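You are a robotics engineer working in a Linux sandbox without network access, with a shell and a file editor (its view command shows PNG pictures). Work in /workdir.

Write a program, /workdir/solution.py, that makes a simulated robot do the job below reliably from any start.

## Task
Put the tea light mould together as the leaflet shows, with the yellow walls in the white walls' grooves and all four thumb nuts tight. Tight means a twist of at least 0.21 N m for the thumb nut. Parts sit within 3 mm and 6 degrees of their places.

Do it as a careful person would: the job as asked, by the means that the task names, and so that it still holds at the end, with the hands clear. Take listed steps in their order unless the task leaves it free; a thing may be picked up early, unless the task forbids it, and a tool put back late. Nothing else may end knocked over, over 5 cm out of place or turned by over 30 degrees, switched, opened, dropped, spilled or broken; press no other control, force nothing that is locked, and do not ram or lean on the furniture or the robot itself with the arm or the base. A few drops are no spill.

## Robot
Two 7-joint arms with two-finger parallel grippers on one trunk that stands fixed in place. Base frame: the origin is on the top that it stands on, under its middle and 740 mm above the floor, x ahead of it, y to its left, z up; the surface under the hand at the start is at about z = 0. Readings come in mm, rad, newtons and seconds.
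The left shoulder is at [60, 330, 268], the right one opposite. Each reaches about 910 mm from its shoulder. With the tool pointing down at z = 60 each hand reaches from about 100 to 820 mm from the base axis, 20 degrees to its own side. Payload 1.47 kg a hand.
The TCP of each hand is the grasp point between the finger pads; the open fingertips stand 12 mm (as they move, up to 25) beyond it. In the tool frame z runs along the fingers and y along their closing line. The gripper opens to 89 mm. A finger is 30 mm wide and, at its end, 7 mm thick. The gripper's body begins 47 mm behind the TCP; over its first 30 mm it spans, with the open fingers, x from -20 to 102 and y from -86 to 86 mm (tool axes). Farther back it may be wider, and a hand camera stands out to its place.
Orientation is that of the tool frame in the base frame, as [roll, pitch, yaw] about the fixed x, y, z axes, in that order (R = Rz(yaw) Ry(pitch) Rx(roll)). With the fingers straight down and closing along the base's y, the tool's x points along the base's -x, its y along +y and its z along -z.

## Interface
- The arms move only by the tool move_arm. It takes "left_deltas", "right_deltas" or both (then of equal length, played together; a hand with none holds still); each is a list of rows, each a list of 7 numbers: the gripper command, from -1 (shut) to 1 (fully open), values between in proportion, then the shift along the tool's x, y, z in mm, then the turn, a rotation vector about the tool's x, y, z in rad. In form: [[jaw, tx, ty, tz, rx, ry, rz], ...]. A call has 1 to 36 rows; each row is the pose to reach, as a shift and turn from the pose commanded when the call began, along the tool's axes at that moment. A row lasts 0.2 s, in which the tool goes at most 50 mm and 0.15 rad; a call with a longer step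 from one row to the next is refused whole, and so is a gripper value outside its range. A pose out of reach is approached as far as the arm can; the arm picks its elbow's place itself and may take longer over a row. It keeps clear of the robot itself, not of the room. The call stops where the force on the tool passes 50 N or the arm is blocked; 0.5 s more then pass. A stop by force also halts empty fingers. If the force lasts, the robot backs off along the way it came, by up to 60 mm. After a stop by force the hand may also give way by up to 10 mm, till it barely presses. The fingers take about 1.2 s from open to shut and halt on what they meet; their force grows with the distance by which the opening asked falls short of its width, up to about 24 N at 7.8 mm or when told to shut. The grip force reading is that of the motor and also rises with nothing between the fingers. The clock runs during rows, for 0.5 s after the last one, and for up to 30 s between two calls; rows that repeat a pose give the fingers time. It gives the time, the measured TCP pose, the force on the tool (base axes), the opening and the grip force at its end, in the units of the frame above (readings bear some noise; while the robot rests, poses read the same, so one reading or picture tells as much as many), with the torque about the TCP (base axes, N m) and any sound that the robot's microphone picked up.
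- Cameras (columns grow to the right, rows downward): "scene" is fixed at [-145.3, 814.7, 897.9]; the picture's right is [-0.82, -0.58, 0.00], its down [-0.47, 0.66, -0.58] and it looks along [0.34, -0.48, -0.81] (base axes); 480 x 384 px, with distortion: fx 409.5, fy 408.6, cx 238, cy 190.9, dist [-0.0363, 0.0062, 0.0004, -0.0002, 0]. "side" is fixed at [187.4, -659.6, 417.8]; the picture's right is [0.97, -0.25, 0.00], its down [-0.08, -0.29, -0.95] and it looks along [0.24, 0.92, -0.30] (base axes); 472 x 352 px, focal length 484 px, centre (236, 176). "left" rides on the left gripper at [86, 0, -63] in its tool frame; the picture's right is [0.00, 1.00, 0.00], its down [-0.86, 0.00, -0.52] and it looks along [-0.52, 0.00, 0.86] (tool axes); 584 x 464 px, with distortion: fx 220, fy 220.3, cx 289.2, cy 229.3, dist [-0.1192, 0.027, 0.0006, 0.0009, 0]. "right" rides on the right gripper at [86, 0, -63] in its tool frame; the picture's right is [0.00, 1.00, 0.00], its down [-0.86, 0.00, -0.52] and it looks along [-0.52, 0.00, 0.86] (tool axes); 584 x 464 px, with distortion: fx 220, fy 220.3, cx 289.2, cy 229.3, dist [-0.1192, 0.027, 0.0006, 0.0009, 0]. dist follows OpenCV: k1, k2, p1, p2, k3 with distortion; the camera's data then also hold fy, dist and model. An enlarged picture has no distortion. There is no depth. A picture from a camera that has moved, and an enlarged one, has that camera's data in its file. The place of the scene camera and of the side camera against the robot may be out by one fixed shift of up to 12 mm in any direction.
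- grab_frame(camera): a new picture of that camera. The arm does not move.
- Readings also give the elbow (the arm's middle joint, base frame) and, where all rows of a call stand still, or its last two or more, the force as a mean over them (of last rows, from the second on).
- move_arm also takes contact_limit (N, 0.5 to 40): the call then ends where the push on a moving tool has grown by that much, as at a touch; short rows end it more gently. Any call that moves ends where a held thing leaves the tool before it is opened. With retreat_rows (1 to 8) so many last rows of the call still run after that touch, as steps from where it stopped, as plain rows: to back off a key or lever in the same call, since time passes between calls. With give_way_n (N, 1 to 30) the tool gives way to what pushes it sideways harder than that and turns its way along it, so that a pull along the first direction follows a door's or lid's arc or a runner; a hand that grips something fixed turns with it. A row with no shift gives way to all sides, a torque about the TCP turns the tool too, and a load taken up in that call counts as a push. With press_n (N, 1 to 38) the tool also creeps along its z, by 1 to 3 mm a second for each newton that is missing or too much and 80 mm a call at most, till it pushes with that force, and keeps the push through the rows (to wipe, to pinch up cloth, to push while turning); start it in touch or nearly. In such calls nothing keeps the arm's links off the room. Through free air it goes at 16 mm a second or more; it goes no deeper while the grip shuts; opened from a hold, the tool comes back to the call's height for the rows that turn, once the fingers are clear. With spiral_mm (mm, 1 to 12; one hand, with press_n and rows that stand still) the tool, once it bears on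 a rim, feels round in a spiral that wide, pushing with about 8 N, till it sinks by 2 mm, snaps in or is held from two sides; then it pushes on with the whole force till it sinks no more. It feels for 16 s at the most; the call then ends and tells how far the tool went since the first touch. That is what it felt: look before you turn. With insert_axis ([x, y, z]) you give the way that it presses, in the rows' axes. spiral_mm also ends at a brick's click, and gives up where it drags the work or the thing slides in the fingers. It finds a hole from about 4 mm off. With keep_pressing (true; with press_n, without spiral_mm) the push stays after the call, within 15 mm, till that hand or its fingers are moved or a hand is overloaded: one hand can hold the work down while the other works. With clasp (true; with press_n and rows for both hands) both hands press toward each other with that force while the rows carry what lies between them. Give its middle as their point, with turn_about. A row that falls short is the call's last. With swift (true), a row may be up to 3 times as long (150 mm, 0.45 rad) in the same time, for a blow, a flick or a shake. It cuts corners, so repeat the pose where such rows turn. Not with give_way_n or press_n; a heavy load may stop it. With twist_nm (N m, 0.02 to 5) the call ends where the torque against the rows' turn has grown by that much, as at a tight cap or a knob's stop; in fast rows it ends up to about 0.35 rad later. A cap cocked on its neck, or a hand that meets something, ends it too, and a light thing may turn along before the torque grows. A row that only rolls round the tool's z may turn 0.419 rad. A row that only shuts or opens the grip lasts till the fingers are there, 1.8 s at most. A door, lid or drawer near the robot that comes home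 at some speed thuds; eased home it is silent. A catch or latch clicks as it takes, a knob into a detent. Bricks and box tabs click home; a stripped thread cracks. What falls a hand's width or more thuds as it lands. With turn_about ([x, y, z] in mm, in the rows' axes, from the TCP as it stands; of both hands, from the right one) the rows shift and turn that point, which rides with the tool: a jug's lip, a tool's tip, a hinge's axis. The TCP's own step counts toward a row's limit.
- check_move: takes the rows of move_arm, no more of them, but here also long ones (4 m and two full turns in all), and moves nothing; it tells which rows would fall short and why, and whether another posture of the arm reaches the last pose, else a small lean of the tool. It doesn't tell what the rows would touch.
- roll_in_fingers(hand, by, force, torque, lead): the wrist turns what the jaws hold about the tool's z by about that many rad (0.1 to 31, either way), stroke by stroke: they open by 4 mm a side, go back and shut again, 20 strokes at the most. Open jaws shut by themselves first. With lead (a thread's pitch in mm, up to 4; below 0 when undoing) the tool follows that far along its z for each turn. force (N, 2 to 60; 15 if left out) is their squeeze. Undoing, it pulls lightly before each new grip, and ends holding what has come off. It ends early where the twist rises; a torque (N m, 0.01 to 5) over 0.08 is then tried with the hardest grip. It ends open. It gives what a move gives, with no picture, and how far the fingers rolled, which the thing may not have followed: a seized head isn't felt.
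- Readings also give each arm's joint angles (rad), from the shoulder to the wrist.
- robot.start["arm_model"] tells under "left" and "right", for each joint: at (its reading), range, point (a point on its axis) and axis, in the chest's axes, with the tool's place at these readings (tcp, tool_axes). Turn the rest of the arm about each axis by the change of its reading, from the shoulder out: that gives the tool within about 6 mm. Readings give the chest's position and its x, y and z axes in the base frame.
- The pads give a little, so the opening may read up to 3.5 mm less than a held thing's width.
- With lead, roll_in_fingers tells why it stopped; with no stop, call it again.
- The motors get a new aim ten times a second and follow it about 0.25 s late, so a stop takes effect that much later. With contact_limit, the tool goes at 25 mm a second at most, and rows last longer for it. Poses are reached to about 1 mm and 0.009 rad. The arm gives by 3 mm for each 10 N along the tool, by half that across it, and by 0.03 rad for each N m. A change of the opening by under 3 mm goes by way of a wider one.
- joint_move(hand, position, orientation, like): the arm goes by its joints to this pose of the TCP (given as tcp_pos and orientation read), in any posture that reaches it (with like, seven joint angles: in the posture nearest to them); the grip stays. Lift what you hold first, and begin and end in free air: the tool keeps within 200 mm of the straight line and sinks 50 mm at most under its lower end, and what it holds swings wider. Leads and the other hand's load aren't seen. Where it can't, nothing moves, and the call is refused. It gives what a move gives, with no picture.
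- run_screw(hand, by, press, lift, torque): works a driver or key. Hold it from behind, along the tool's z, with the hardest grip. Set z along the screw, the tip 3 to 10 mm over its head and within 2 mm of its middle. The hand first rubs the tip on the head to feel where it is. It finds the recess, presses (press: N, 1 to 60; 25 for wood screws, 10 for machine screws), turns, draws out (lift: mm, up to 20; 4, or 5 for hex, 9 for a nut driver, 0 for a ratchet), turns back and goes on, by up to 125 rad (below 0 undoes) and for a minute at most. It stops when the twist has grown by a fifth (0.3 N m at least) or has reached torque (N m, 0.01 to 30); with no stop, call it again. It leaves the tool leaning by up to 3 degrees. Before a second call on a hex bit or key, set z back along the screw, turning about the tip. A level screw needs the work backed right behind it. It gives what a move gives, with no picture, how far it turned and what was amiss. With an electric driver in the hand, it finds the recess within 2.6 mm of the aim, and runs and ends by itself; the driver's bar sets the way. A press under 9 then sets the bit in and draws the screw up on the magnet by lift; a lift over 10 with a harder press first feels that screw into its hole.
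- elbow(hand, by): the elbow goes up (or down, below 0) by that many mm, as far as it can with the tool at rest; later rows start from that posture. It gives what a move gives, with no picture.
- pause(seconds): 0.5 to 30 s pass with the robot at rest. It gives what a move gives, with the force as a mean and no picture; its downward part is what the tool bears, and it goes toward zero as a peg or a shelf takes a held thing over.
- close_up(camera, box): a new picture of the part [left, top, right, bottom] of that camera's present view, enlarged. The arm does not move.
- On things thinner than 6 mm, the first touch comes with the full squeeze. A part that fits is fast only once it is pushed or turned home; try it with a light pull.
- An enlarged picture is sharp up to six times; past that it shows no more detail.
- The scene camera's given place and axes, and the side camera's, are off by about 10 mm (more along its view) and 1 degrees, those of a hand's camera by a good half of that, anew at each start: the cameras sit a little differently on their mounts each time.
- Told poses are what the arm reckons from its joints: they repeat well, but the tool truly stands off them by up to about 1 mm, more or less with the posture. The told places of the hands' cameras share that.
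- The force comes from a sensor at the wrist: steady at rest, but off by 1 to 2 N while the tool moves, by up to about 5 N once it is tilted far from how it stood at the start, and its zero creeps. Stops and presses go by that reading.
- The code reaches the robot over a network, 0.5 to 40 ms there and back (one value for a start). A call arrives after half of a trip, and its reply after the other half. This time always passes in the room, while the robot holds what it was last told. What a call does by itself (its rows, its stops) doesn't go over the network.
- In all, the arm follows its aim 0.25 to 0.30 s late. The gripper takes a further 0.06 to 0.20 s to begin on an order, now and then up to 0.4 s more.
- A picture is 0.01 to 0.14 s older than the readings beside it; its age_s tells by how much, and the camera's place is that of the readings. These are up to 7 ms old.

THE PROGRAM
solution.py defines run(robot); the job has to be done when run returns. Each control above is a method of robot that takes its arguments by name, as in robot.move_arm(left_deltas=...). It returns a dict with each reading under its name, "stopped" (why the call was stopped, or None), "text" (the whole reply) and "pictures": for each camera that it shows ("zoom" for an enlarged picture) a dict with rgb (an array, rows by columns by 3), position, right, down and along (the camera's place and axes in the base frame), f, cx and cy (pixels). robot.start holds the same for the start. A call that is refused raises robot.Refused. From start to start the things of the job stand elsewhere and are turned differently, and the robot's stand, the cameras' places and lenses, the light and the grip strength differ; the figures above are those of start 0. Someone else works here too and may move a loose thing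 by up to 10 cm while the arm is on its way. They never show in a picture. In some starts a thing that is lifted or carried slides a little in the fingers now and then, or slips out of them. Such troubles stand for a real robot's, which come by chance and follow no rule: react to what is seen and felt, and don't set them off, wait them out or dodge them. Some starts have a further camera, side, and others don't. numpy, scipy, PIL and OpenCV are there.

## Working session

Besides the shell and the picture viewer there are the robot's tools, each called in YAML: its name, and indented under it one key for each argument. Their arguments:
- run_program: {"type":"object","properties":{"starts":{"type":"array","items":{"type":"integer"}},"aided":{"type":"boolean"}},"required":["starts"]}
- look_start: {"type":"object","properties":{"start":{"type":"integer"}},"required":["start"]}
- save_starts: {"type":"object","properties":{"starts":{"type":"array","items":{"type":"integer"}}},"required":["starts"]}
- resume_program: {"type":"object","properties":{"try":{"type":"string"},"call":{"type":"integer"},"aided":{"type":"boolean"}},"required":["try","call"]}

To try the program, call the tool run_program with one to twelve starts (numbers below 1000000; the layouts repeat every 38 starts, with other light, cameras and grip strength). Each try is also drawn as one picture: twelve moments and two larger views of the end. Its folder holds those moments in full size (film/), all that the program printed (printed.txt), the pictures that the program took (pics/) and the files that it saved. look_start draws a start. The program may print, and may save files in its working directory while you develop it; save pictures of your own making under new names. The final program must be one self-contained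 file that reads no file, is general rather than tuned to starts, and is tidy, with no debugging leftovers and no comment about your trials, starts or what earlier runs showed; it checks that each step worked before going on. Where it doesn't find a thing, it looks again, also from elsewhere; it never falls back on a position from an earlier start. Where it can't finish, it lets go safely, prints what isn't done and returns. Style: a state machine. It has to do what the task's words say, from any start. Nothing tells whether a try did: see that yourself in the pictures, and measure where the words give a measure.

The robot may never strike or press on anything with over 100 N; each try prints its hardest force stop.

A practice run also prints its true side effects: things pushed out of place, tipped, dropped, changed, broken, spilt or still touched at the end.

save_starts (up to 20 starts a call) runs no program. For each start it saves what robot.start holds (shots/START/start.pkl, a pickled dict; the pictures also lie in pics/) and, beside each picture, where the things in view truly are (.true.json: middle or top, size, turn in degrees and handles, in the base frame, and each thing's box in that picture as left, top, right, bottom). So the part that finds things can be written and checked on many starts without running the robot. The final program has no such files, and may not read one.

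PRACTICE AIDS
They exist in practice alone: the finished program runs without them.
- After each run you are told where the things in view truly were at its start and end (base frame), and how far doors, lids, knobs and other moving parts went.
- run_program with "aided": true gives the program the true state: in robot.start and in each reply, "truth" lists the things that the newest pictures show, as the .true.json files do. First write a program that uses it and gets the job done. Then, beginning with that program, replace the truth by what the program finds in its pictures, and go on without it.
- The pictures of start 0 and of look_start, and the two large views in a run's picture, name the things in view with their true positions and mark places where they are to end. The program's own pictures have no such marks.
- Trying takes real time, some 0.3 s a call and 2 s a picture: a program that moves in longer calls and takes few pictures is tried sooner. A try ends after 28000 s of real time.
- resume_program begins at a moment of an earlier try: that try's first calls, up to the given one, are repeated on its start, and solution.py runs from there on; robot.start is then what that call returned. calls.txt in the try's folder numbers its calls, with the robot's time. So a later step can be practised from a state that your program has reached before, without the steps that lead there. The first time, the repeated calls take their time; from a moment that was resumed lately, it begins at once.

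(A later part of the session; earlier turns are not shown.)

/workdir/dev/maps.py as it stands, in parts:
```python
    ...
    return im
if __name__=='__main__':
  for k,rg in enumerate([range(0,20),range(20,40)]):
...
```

View /workdir/tmp/maps0.png

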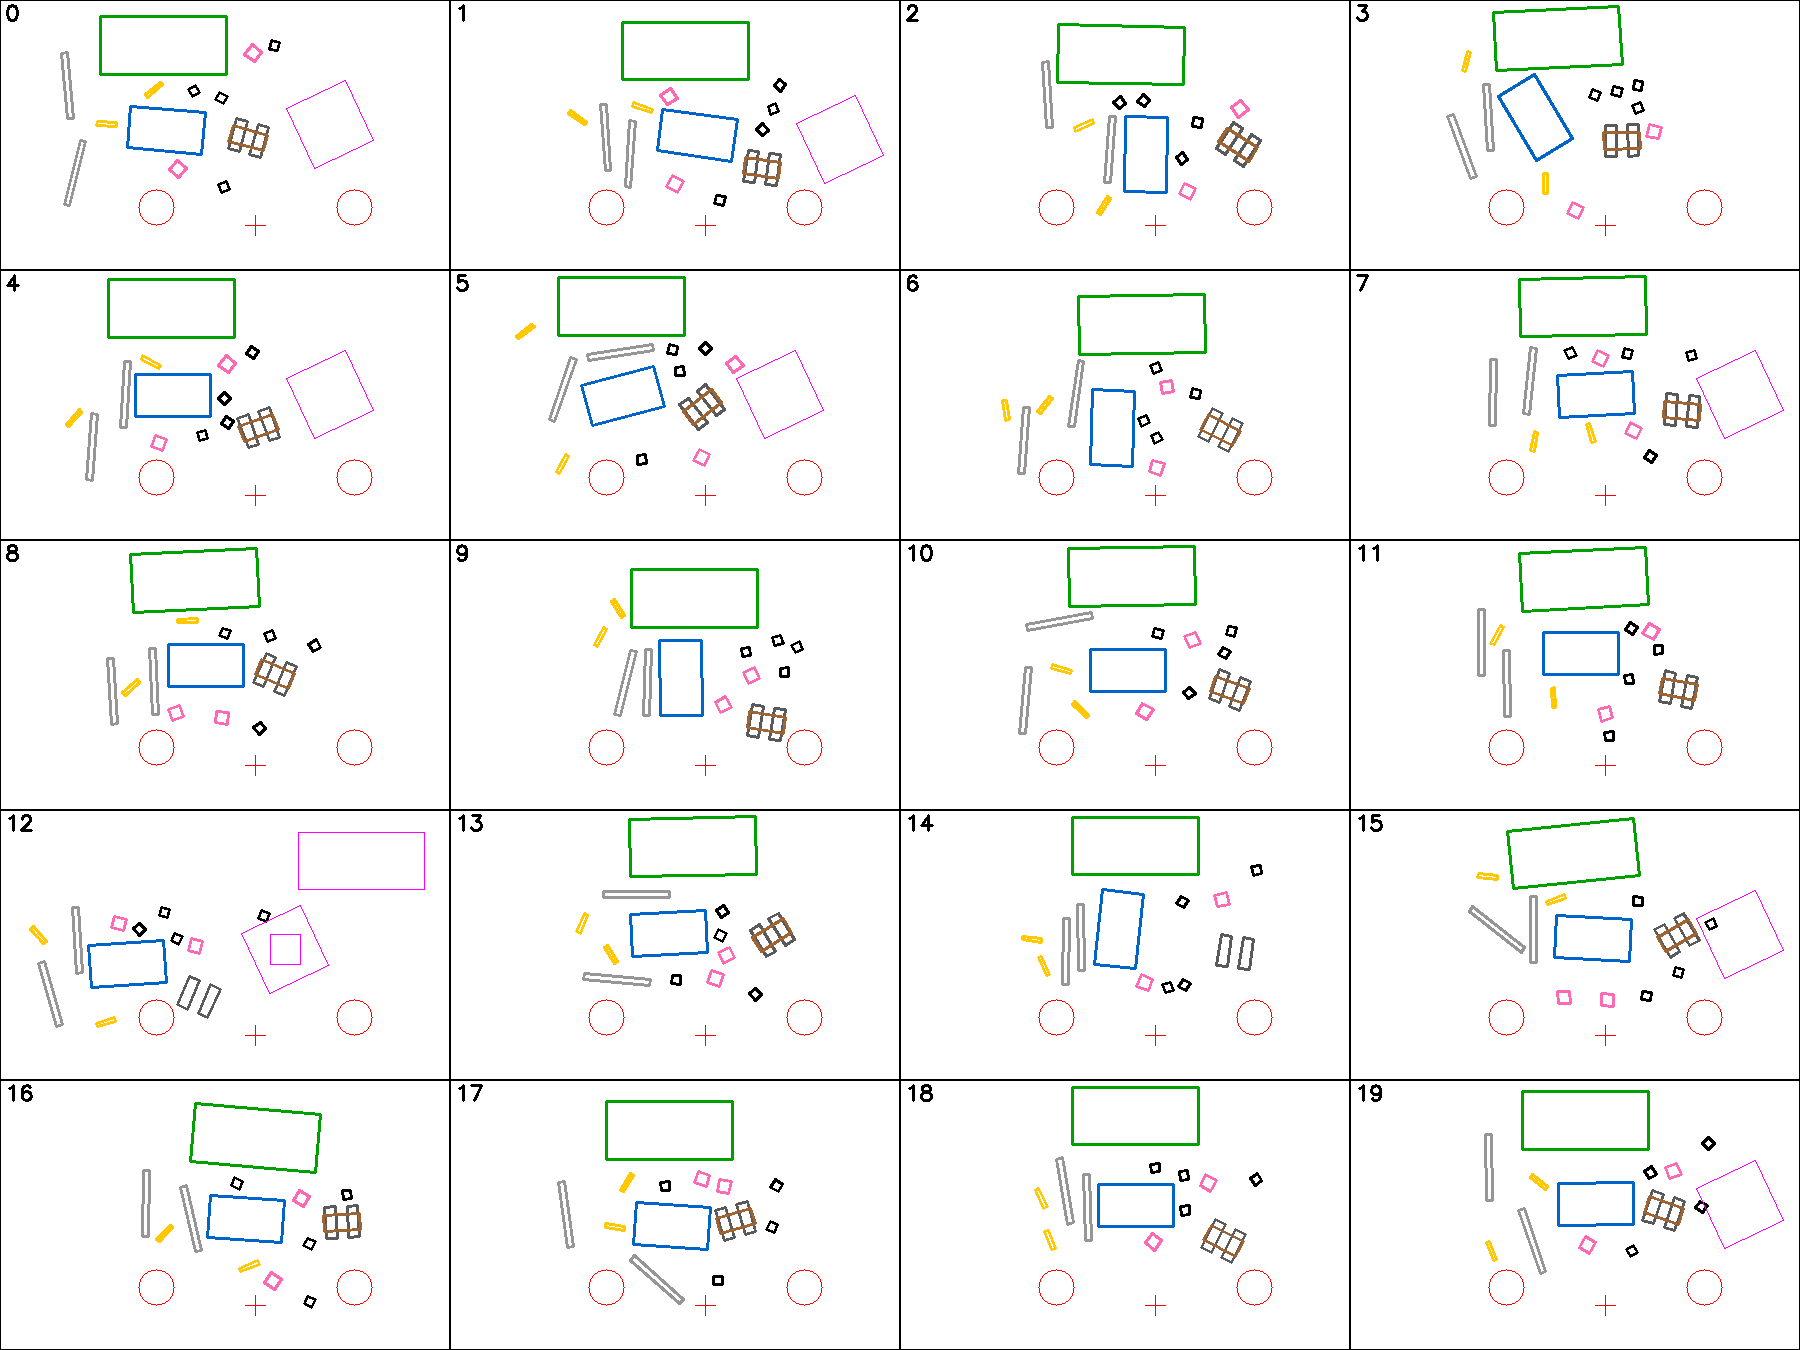

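View /workdir/tmp/maps1.png

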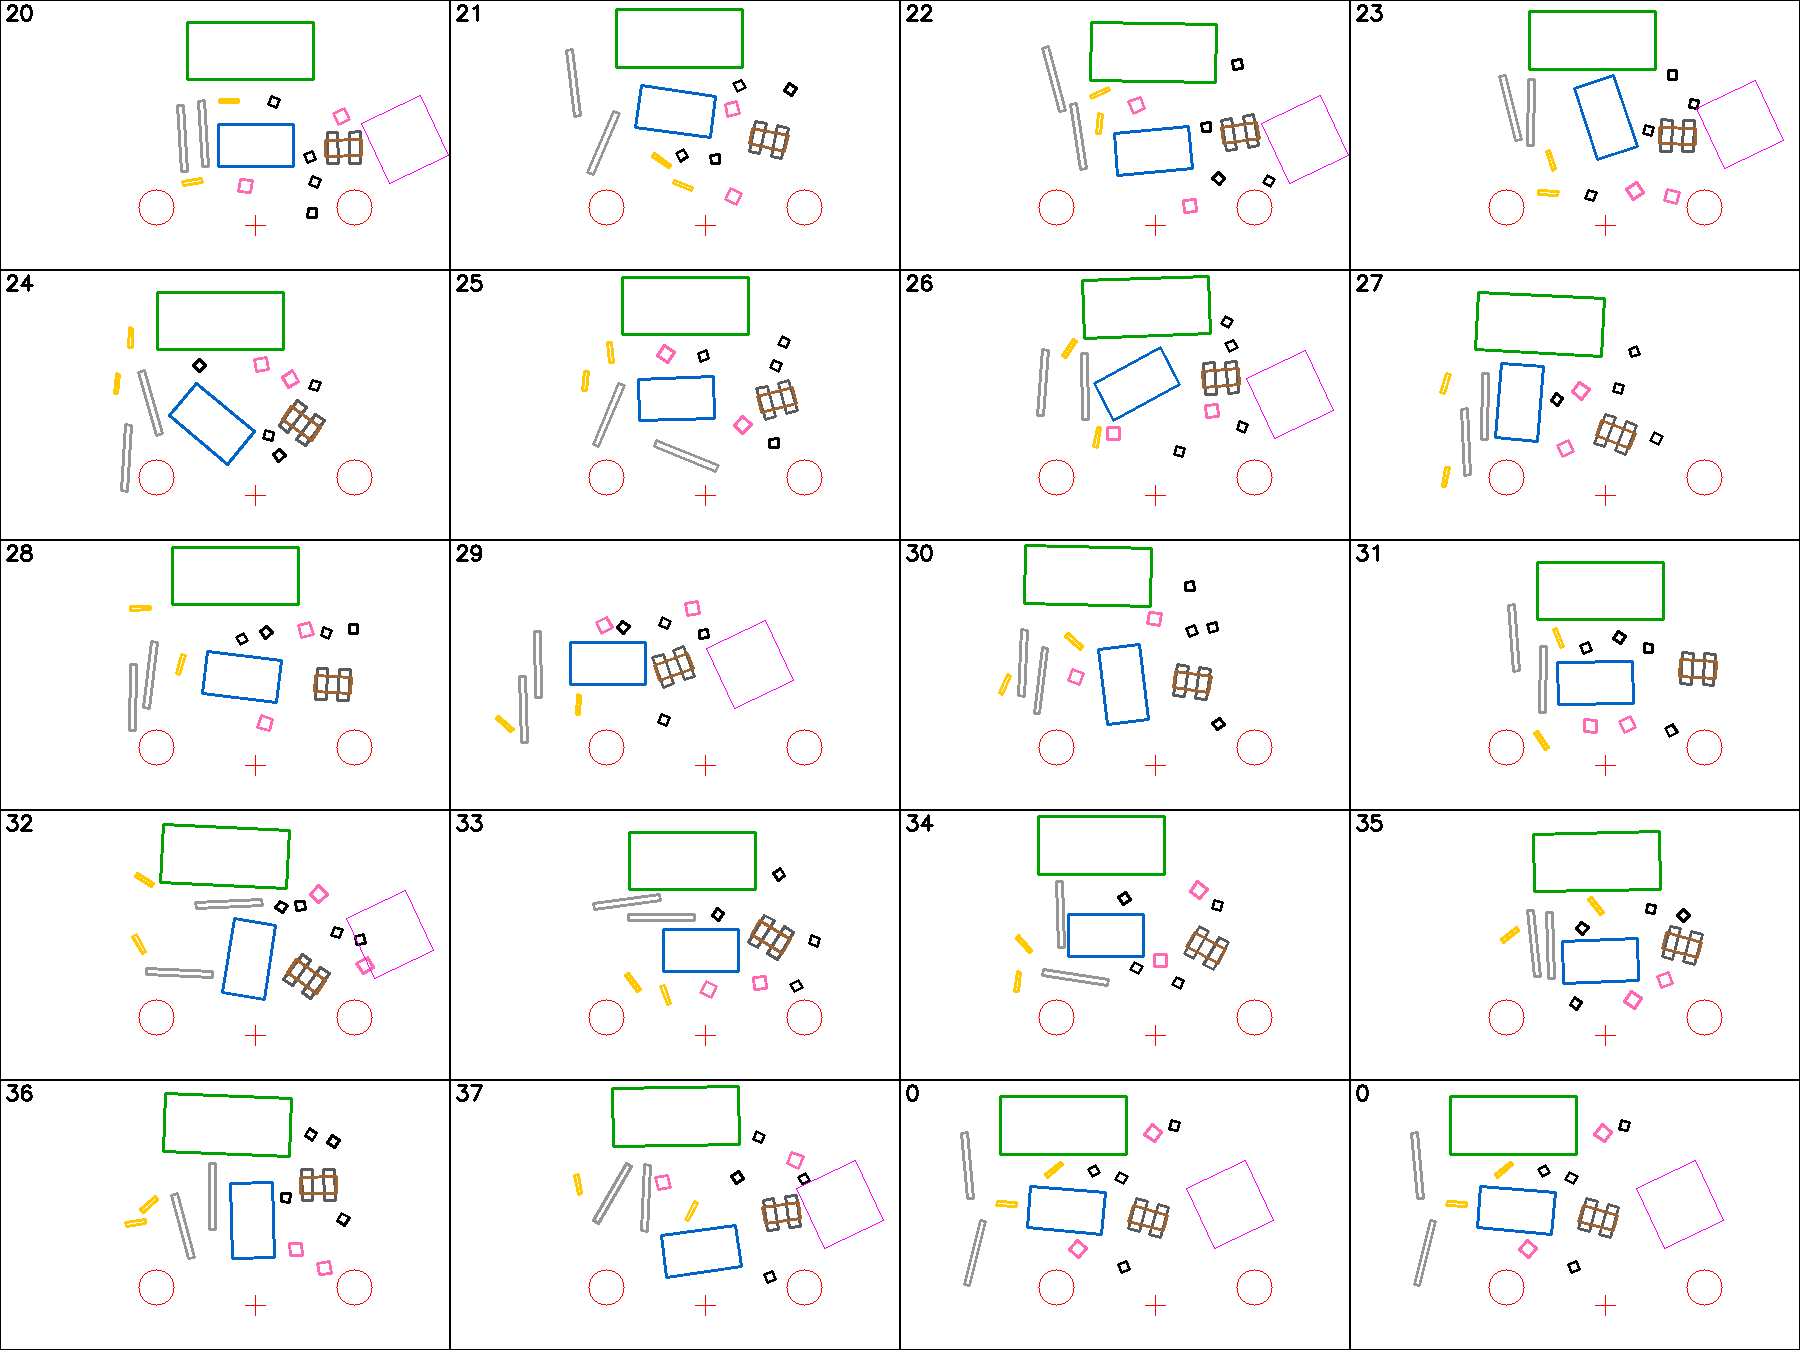

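```bash
cd /workdir; cat > dev/lib0.py <<'EOF'
import numpy as np, cv2, pickle, json
from scipy.spatial.transform import Rotation as Rot
def Rdown(yaw, tilt=0.0):
    """tool x along (cos yaw, sin yaw), z down"""
    c,s=np.cos(yaw),np.sin(yaw)
    R=np.array([[c,s,0],[s,-c,0],[0,0,-1.0]])
    return R@Rot.from_rotvec([0,tilt,0]).as_matrix()
class Arm:
    def __init__(s,robot,name):
        s.r=robot; s.n=name; s.jaw=1.0; s.last=robot.start
        s.p,s.R=s.meas()
    def meas(s,r=None):
        r=r or s.last
        return np.array(r[s.n+'_tcp_pos'],float),Rot.from_euler('xyz',r[s.n+'_orientation']).as_matrix()
    def rows(s,p,R,step=40,rs=0.14,jaw=None,hold=0):
        jaw=s.jaw if jaw is None else jaw
        d=s.R.T@(np.array(p,float)-s.p); w=Rot.from_matrix(s.R.T@R).as_rotvec()
        n=max(1,int(np.ceil(max(np.linalg.norm(d)/step,np.linalg.norm(w)/rs))))
        return [[jaw,*(d*k/n),*(w*k/n)] for k in list(range(1,n+1))+[n]*hold]
    def go(s,p=None,R=None,jaw=None,step=40,hold=0,**kw):
        p=s.p if p is None else np.array(p,float); R=s.R if R is None else R
        rows=s.rows(p,R,step=step,jaw=jaw,hold=hold)
        if jaw is not None: s.jaw=jaw
        r=s.r.move_arm(**{s.n+'_deltas':[[float(x) for x in q] for q in rows]},**kw)
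        s.last=r
        if r['stopped']: s.p,s.R=s.meas()
        else: s.p,s.R=p,R
        return r
def save(name,pic):
    cv2.imwrite(name+'.png',pic['rgb'][:,:,::-1])
    json.dump({k:(v.tolist() if hasattr(v,'tolist') else v) for k,v in pic.items() if k!='rgb'},open(name+'.json','w'))
def proj(pic,P):
    d=np.array(P,float)-pic['position']
    x=d@pic['right']/(d@pic['along']); y=d@pic['down']/(d@pic['along'])
    if 'dist' in pic:
        k1,k2,p1,p2,k3=pic['dist']; r2=x*x+y*y; g=1+k1*r2+k2*r2*r2
        x,y=x*g+2*p1*x*y+p2*(r2+2*x*x),y*g+p1*(r2+2*y*y)+2*p2*x*y
    return np.array([pic['f']*x+pic['cx'],pic.get('fy',pic['f'])*y+pic['cy']]).T
EOF
cat dev/lib0.py > solution.py; cat >> solution.py <<'EOF'
def run(robot):
    L=Arm(robot,'left'); Rr=Arm(robot,'right')
    r=L.go([371,304,380],Rdown(np.pi)); print(r['text']); print(r.keys(), r['pictures'].keys())
    # leaflet
    r=L.go([420,304,300],Rdown(np.pi,-0.3)); print(r['text'])
    r=robot.grab_frame(camera='left'); pic=r['pictures']['left']; print(r['text'])
    for i,y in enumerate([460,357,252,148]):
        for j,(x,z) in enumerate([(620,170),(540,60)]):
            u,v=proj(pic,[x,y,z])
            r=robot.close_up(camera='left',box=[int(u-60),int(v-55),int(u+60),int(v+55)])
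            if i==0 and j==0: print(r['text'], {k:(v if k!='rgb' else v.shape) for k,v in r['pictures']['zoom'].items()})
EOF
```

```text
(no output)
```

run_program:
  starts: [0]

```text
start 0: the program ran to its end; ended at 3 s after 11 calls; force stops 0; side effects: none; picture: runs/003_start0/film.png
truly, at the start (base frame, mm): mould plate middle [316.0, 296.0, 39.0], turned 85.0 degrees; mould core middle [572.0, 6.0, 10.0], turned -128.0 degrees; long mould wall middle [464.0, 624.0, 20.0], turned 5.0 degrees; short mould wall middle [337.0, 494.0, 20.0], turned -4.0 degrees; clamp bar middle [299.0, 57.0, 16.0], turned -105.0 degrees; mould core middle [186.0, 256.0, 10.0], turned 50.0 degrees; long mould wall middle [173.0, 600.0, 20.0], turned 166.0 degrees; short mould wall middle [451.0, 336.0, 20.0], turned 40.0 degrees; clamp bar middle [280.0, -14.0, 16.0], turned -105.0 degrees; thumb nut middle [127.0, 102.0, 8.0], turned 21.0 degrees; thumb nut middle [446.0, 204.0, 8.0], turned -61.0 degrees; thumb nut middle [423.0, 112.0, 8.0], turned -117.0 degrees; thumb nut middle [597.0, -65.0, 8.0], turned 78.0 degrees; clamp bar rest middle [289.0, 22.0, 6.0], turned -105.0 degrees; resin clock face middle [336.0, -250.0, 46.0], turned -65.0 degrees; mould leaflet middle [598.0, 304.0, 133.0], turned -90.0 degrees
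truly, at the end (base frame, mm): mould plate middle [316.0, 296.0, 39.0], turned 85.0 degrees; mould core middle [572.0, 6.0, 10.0], turned -128.0 degrees; long mould wall middle [464.0, 624.0, 20.0], turned 5.0 degrees; short mould wall middle [337.0, 494.0, 20.0], turned -4.0 degrees; clamp bar middle [299.0, 57.0, 16.0], turned -105.0 degrees; mould core middle [186.0, 256.0, 10.0], turned 50.0 degrees; long mould wall middle [173.0, 600.0, 20.0], turned 166.0 degrees; short mould wall middle [451.0, 336.0, 20.0], turned 40.0 degrees; clamp bar middle [280.0, -14.0, 16.0], turned -105.0 degrees; thumb nut middle [127.0, 102.0, 8.0], turned 21.0 degrees; thumb nut middle [446.0, 204.0, 8.0], turned -61.0 degrees; thumb nut middle [423.0, 112.0, 8.0], turned -117.0 degrees; thumb nut middle [597.0, -65.0, 8.0], turned 78.0 degrees; mould leaflet middle [598.0, 304.0, 133.0], turned -90.0 degrees; clamp bar rest middle [289.0, 22.0, 6.0], turned -105.0 degrees; resin clock face middle [336.0, -250.0, 46.0], turned -65.0 degrees
t: 1.8
left_tcp_pos: [371.0, 302.8, 380.2]
left_orientation: [3.138, 0.004, -3.138]
left_force: [-0.1, 0.1, 0.0]
left_torque: [-0.03, 0.0, 0.0]
left_width: 88.8
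left_gripper_force: 0.1
left_joint angles: [-0.628, -0.639, 0.469, 2.093, 0.271, 1.628, 2.92]
left_elbow: [-37.0, 229.9, 531.0]
right_tcp_pos: [390.6, 29.3, 316.7]
right_orientation: [-3.142, 0.0, -3.142]
right_force: [0.2, -0.1, 0.0]
right_torque: [0.01, 0.04, 0.0]
right_width: 88.8
right_gripper_force: 0.2
right_joint angles: [0.75, 0.03, 0.079, 1.752, -0.002, 1.361, -2.313]
right_elbow: [102.1, -285.1, 559.0]
left joints allow a turn about the tool's z of: [6.283, -0.873]
chest position: [-0.2, 0.2, 267.9]
chest axes: [[1.0, 0.0, 0.0], [0.0, 1.0, 0.0], [0.0, 0.0, 1.0]]
dict_keys(['stopped', 'text', 't', 'left_tcp_pos', 'left_orientation', 'left_force', 'left_torque', 'left_width', 'left_gripper_force', 'left_joint angles', 'left_elbow', 'right_tcp_pos', 'right_orientation', 'right_force', 'right_torque', 'right_width', 'right_gripper_force', 'right_joint angles', 'right_elbow', "left joints allow a turn about the tool's z of", 'chest position', 'chest axes', 'pictures']) dict_keys([])
t: 2.9
left_tcp_pos: [419.7, 303.6, 300.1]
left_orientation: [-3.14, 0.297, -3.14]
left_force: [-0.1, 0.1, -0.1]
left_torque: [0.0, -0.01, 0.0]
left_width: 88.8
left_gripper_force: 0.1
left_joint angles: [-0.576, -0.757, 0.511, 2.475, 0.436, 1.084, 2.852]
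left_elbow: [-66.8, 217.1, 512.0]
right_tcp_pos: [390.6, 29.3, 316.7]
right_orientation: [-3.142, 0.0, -3.142]
right_force: [-0.2, 0.0, -0.2]
right_torque: [0.0, -0.03, 0.01]
right_width: 88.8
right_gripper_force: 0.0
right_joint angles: [0.75, 0.03, 0.079, 1.752, -0.002, 1.36, -2.314]
right_elbow: [102.1, -285.1, 559.0]
left joints allow a turn about the tool's z of: [6.283, -0.698]
chest position: [-0.2, 0.2, 267.9]
chest axes: [[1.0, 0.0, 0.0], [0.0, 1.0, 0.0], [0.0, 0.0, 1.0]]
taken
3.86 times; it has an f, cx and cy of its own {'position': array([319. , 303. , 335.5]), 'right': array([-0.0024,  1.    , -0.003 ]), 'down': array([0.6678, 0.0038, 0.7443]), 'along': array([ 7.443e-01, -2.000e-04, -6.678e-01]), 'f': 849.7, 'cx': -121.2, 'cy': 22.1, 'age_s': 0.05, 'rgb': (462, 584, 3)}
```

```bash
cd /workdir; ls -R runs | head -60; cat runs/003_start0/calls.txt; python3 - <<'EOF'
import cv2,glob,numpy as np
fs=sorted(glob.glob('runs/003_start0/pics/*zoom*.png'))
ims=[cv2.resize(cv2.imread(f),(584,464)) for f in fs]
ims=[i[::-1,::-1] for i in ims]
cv2.imwrite('tmp/a.png',np.vstack([np.hstack(ims[0::2]),np.hstack(ims[1::2])]))
EOF
```

```text
runs:
003_start0

runs/003_start0:
calls.txt
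film
film.png
pics
printed.txt
solution.py

runs/003_start0/film:
00_0s.png
01_0s.png
02_0s.png
03_0s.png
04_0s.png
05_0s.png
06_3s.png
07_3s.png
08_3s.png
09_3s.png
10_3s.png
11_3s.png

runs/003_start0/pics:
000_left.json
000_left.png
000_right.json
000_right.png
000_scene.json
000_scene.png
000_side.json
000_side.png
003_left.json
003_left.png
004_zoom.json
004_zoom.png
005_zoom.json
005_zoom.png
006_zoom.json
006_zoom.png
007_zoom.json
007_zoom.png
008_zoom.json
008_zoom.png
009_zoom.json
009_zoom.png
010_zoom.json
010_zoom.png
011_zoom.json
011_zoom.png
1 1.8 s move_arm
2 2.9 s move_arm
3 2.9 s grab_frame
4 2.9 s close_up
5 2.9 s close_up
6 2.9 s close_up
7 2.9 s close_up
8 3.0 s close_up
9 3.0 s close_up
10 3.0 s close_up
11 3.0 s close_up
```

View /workdir/tmp/a.png

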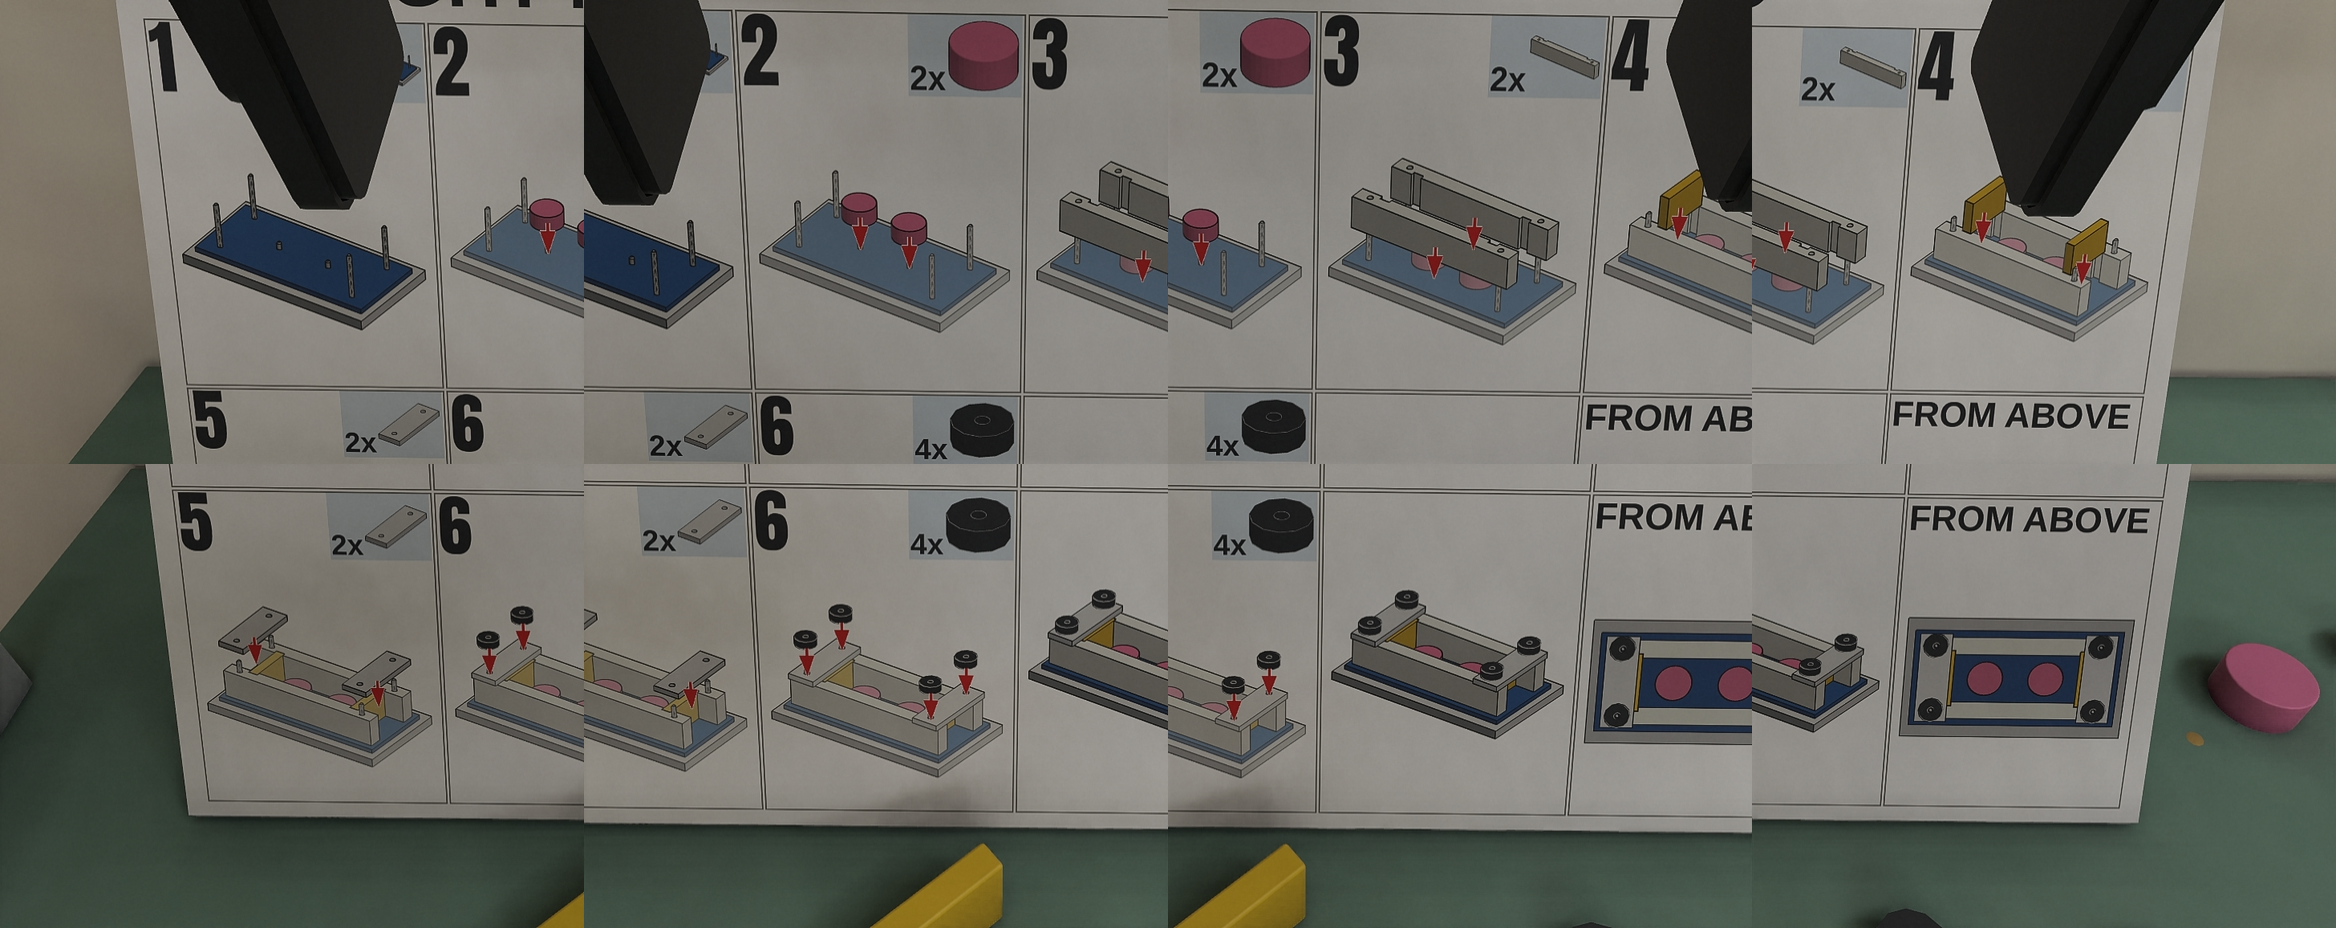

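```bash
cd /workdir; cat dev/lib0.py > solution.py; cat >> solution.py <<'EOF'
import time
def zoom(robot,arm,P,half,name):
    p,R=arm.meas()
    pic=dict(position=p+R@[86,0,-63],right=R@[0,1,0],down=R@[-.856,0,-.517],along=R@[-.517,0,.856],f=220,cx=289.2,cy=229.3,dist=[-0.1192,0.027,0,0,0])
    u,v=proj(pic,P)
    t=time.time()
    r=robot.close_up(camera=arm.n,box=[float(u-half),float(v-half*.795),float(u+half),float(v+half*.795)])
    z=r['pictures']['zoom']; z['tcp']=arm.last[arm.n+'_tcp_pos']; z['ori']=arm.last[arm.n+'_orientation']
    save(name,z); print(name,r['text'],z['rgb'].shape,z['f'],z['cx'],z['cy'],u,v)
def run(robot):
    L=Arm(robot,'left'); Rr=Arm(robot,'right')
    Rr.go([300,-100,300],hold=2)
    L.go([371,296,300],Rdown(np.pi),hold=2)
    L.go([371,296,140],Rdown(np.pi),hold=2)
    robot.grab_frame(camera='left')
    zoom(robot,L,[316,296,20],160,'plate')
    zoom(robot,L,[316,326,20],49,'pin')
    zoom(robot,L,[360,390,50],49,'stud')
    L.go([337,494,200],hold=2); L.go([337,494,80],hold=2)
    zoom(robot,L,[337,494,20],70,'short')
    L.go([337,494,200],hold=2)
    L.go([464,624,200],Rdown(np.pi*1.5),hold=2); L.go([464,624,90],hold=2)
    zoom(robot,L,[464,624,20],250,'long')
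    zoom(robot,L,[464+85,624+8,30],60,'longend')
    L.go([400,624,300],Rdown(np.pi),hold=2)
    Rr.go([320,57,200],hold=2);Rr.go([320,57,80],hold=2)
    zoom(robot,Rr,[290,22,20],180,'bars')
    Rr.go([423,112,80],hold=2)
    zoom(robot,Rr,[423,112,8],49,'nut')
    Rr.go([423,112,200],hold=2)
EOF
```

```text
(no output)
```

run_program:
  starts: [0]

```text
start 0: the program ran to its end; ended at 26 s after 22 calls; force stops 0; side effects: none; picture: runs/004_start0/film.png
truly, at the start (base frame, mm): mould plate middle [316.0, 296.0, 39.0], turned 85.0 degrees; mould core middle [572.0, 6.0, 10.0], turned -128.0 degrees; long mould wall middle [464.0, 624.0, 20.0], turned 5.0 degrees; short mould wall middle [337.0, 494.0, 20.0], turned -4.0 degrees; clamp bar middle [299.0, 57.0, 16.0], turned -105.0 degrees; mould core middle [186.0, 256.0, 10.0], turned 50.0 degrees; long mould wall middle [173.0, 600.0, 20.0], turned 166.0 degrees; short mould wall middle [451.0, 336.0, 20.0], turned 40.0 degrees; clamp bar middle [280.0, -14.0, 16.0], turned -105.0 degrees; thumb nut middle [127.0, 102.0, 8.0], turned 21.0 degrees; thumb nut middle [446.0, 204.0, 8.0], turned -61.0 degrees; thumb nut middle [423.0, 112.0, 8.0], turned -117.0 degrees; thumb nut middle [597.0, -65.0, 8.0], turned 78.0 degrees; clamp bar rest middle [289.0, 22.0, 6.0], turned -105.0 degrees; resin clock face middle [336.0, -250.0, 46.0], turned -65.0 degrees; mould leaflet middle [598.0, 304.0, 133.0], turned -90.0 degrees
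truly, at the end (base frame, mm): mould plate middle [316.0, 296.0, 39.0], turned 85.0 degrees; mould core middle [572.0, 6.0, 10.0], turned -128.0 degrees; long mould wall middle [464.0, 624.0, 20.0], turned 5.0 degrees; short mould wall middle [337.0, 494.0, 20.0], turned -4.0 degrees; clamp bar middle [299.0, 57.0, 16.0], turned -105.0 degrees; mould core middle [186.0, 256.0, 10.0], turned 50.0 degrees; long mould wall middle [173.0, 600.0, 20.0], turned 166.0 degrees; short mould wall middle [451.0, 336.0, 20.0], turned 40.0 degrees; clamp bar middle [280.0, -14.0, 16.0], turned -105.0 degrees; thumb nut middle [127.0, 102.0, 8.0], turned 21.0 degrees; thumb nut middle [446.0, 204.0, 8.0], turned -61.0 degrees; thumb nut middle [423.0, 112.0, 8.0], turned -117.0 degrees; thumb nut middle [597.0, -65.0, 8.0], turned 78.0 degrees; clamp bar rest middle [289.0, 22.0, 6.0], turned -105.0 degrees; mould leaflet middle [598.0, 304.0, 133.0], turned -90.0 degrees; resin clock face middle [336.0, -250.0, 46.0], turned -65.0 degrees
plate 1.59 times; it has an f, cx and cy of its own (462, 584, 3) 348.9 292.5 390.4 289.6236159073145 143.62031553805127
pin 5.44 times; it has an f, cx and cy of its own (462, 584, 3) 1197.6 73.9 715.8 327.0011401866595 143.97419224779645
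stud 5.30 times; it has an f, cx and cy of its own (462, 584, 3) 1166.6 -368.8 340.6 406.92795575475714 210.2848392133063
short 4.07 times; it has an f, cx and cy of its own (462, 584, 3) 894.8 289.3 167.7 289.93782308119387 244.35827225364315
long 1.02 times; it has an f, cx and cy of its own (462, 584, 3) 223.8 304.6 258.6 279.34604166013077 204.89545854374904
longend 4.53 times; it has an f, cx and cy of its own (462, 584, 3) 996.2 691.4 245.9 205.49592618515882 226.25549877766207
bars 1.40 times; it has an f, cx and cy of its own (462, 584, 3) 308.4 387.8 272.2 232.8119197606232 204.28250735978068
nut 5.88 times; it has an f, cx and cy of its own (462, 584, 3) 1293.9 291.1 201.0 289.4344638527086 234.36284799982164
```

```bash
cd /workdir; ls runs/004_start0; cat > dev/mont.py <<'EOF'
import cv2,sys,numpy as np,os
def mont(fs,out,cols=4,w=None,label=True):
    ims=[cv2.imread(f) if isinstance(f,str) else f for f in fs]
    w=w or 584; h=int(w*464/584)
    o=[]
    for f,i in zip(fs,ims):
        s=min(w/i.shape[1],h/i.shape[0]); i=cv2.resize(i,None,fx=s,fy=s,interpolation=cv2.INTER_AREA if s<1 else cv2.INTER_CUBIC)
        c=np.zeros((h,w,3),np.uint8); c[:i.shape[0],:i.shape[1]]=i[:h,:w]
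        if label and isinstance(f,str): cv2.putText(c,os.path.basename(f)[:-4],(3,14),0,0.5,(255,255,0),1)
        o.append(c)
    while len(o)%cols: o.append(np.zeros_like(o[0]))
    cv2.imwrite(out,np.vstack([np.hstack(o[i:i+cols]) for i in range(0,len(o),cols)]))
if __name__=='__main__':
    mont(sys.argv[4:],sys.argv[1],int(sys.argv[2]),int(sys.argv[3]))
EOF
cd runs/004_start0; python3 ../../dev/mont.py ../../tmp/a.png 3 584 plate.png pin.png stud.png short.png long.png longend.png bars.png nut.png pics/004_left.png
```

```text
bars.json
bars.png
calls.txt
film
film.png
long.json
long.png
longend.json
longend.png
nut.json
nut.png
pics
pin.json
pin.png
plate.json
plate.png
printed.txt
short.json
short.png
solution.py
stud.json
stud.png[ WARN:0@0.056] global loadsave.cpp:275 findDecoder imread_('pics/004_left.png'): can't open/read file: check file path/integrity
Traceback (most recent call last):
  File "/workdir/runs/004_start0/../../dev/mont.py", line 14, in <module>
    mont(sys.argv[4:],sys.argv[1],int(sys.argv[2]),int(sys.argv[3]))
    ~~~~^^^^^^^^^^^^^^^^^^^^^^^^^^^^^^^^^^^^^^^^^^^^^^^^^^^^^^^^^^^^
  File "/workdir/runs/004_start0/../../dev/mont.py", line 7, in mont
    s=min(w/i.shape[1],h/i.shape[0]); i=cv2.resize(i,None,fx=s,fy=s,interpolation=cv2.INTER_AREA if s<1 else cv2.INTER_CUBIC)
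            ^^^^^^^
AttributeError: 'NoneType' object has no attribute 'shape'
```

View /workdir/tmp/a.png

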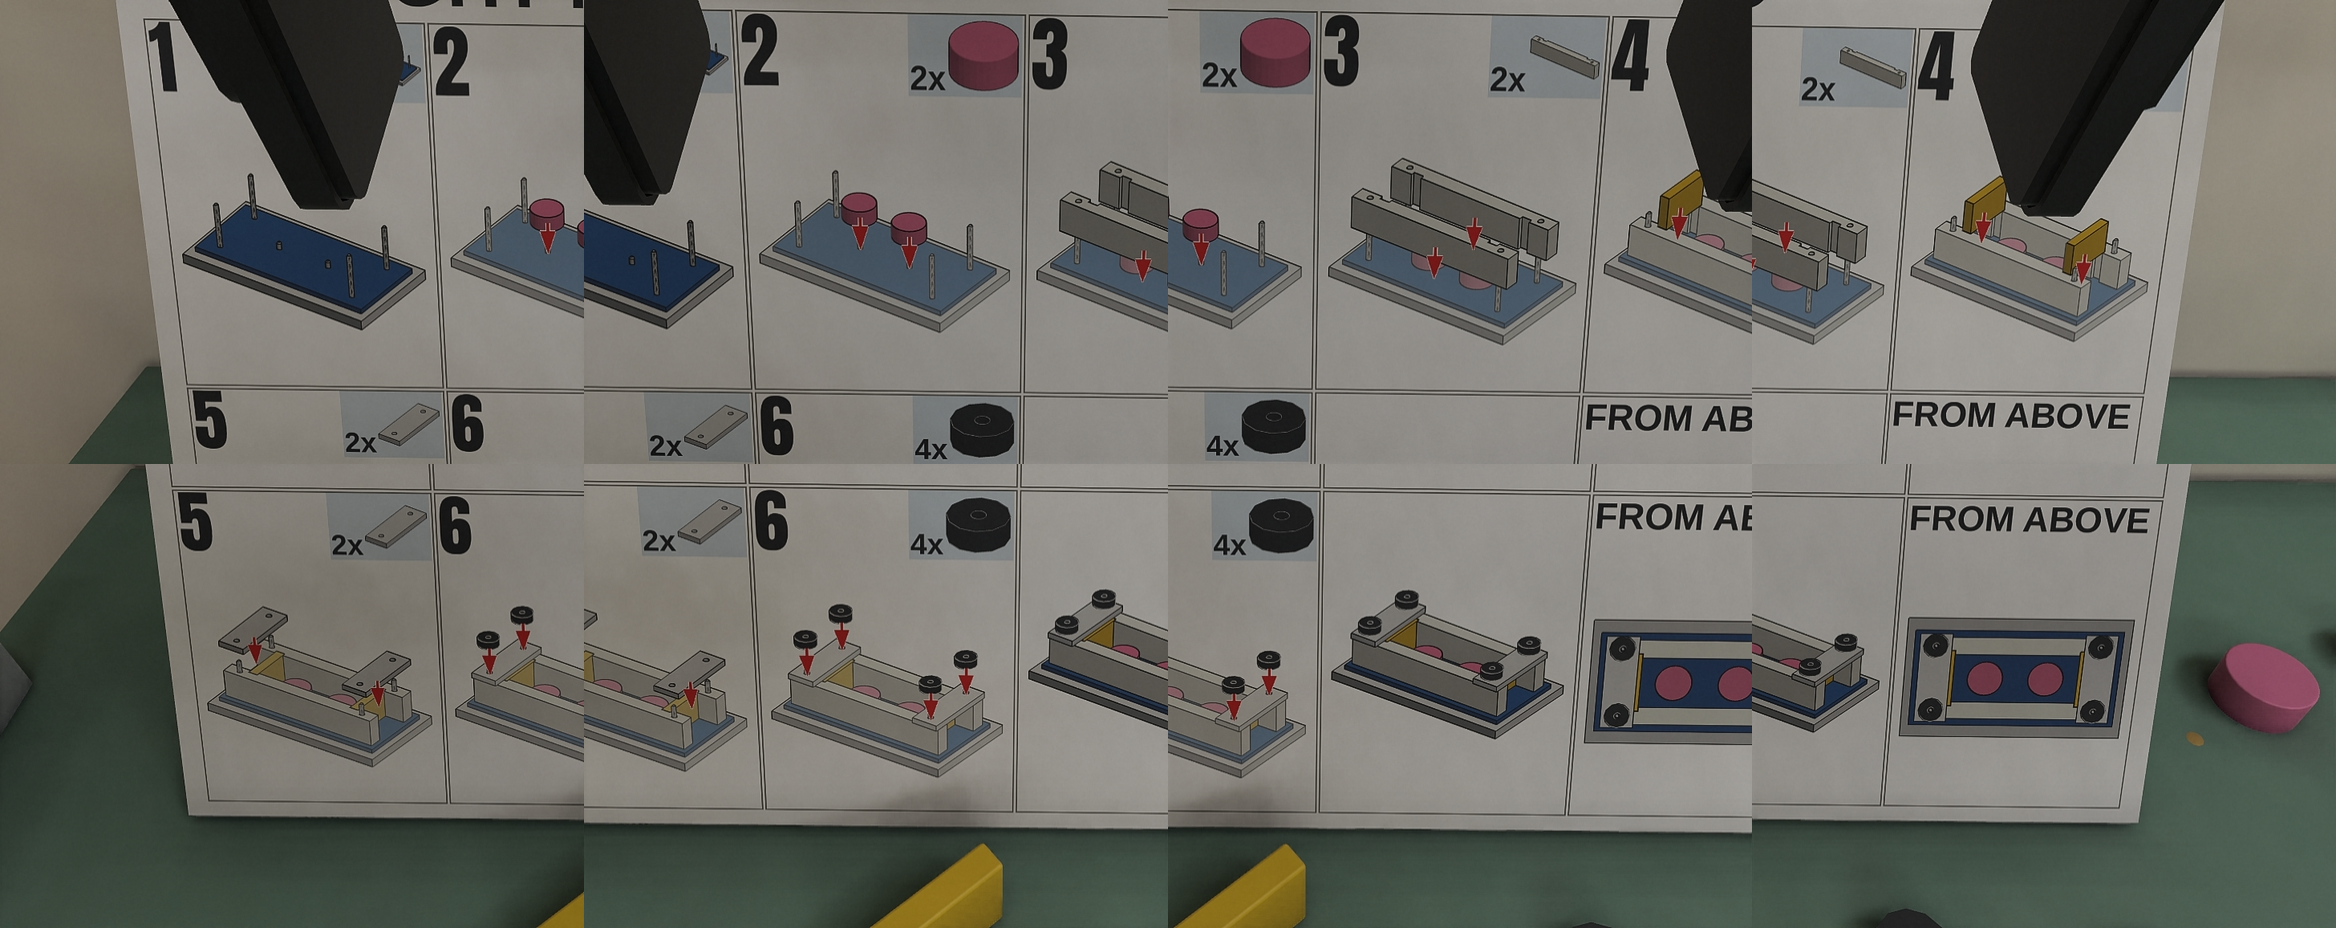

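```bash
cd /workdir/runs/004_start0; ls pics | tr '\n' ' '; python3 ../../dev/mont.py ../../tmp/a.png 3 584 plate.png pin.png stud.png short.png long.png longend.png bars.png nut.png $(ls pics/*_left.png | tail -1)
```

```text
000_left.json 000_left.png 000_right.json 000_right.png 000_scene.json 000_scene.png 000_side.json 000_side.png 005_left.json 005_left.png 006_zoom.json 006_zoom.png 007_zoom.json 007_zoom.png 008_zoom.json 008_zoom.png 011_zoom.json 011_zoom.png 016_zoom.json 016_zoom.png 017_zoom.json 017_zoom.png 022_zoom.json 022_zoom.png 024_zoom.json 024_zoom.png 
```

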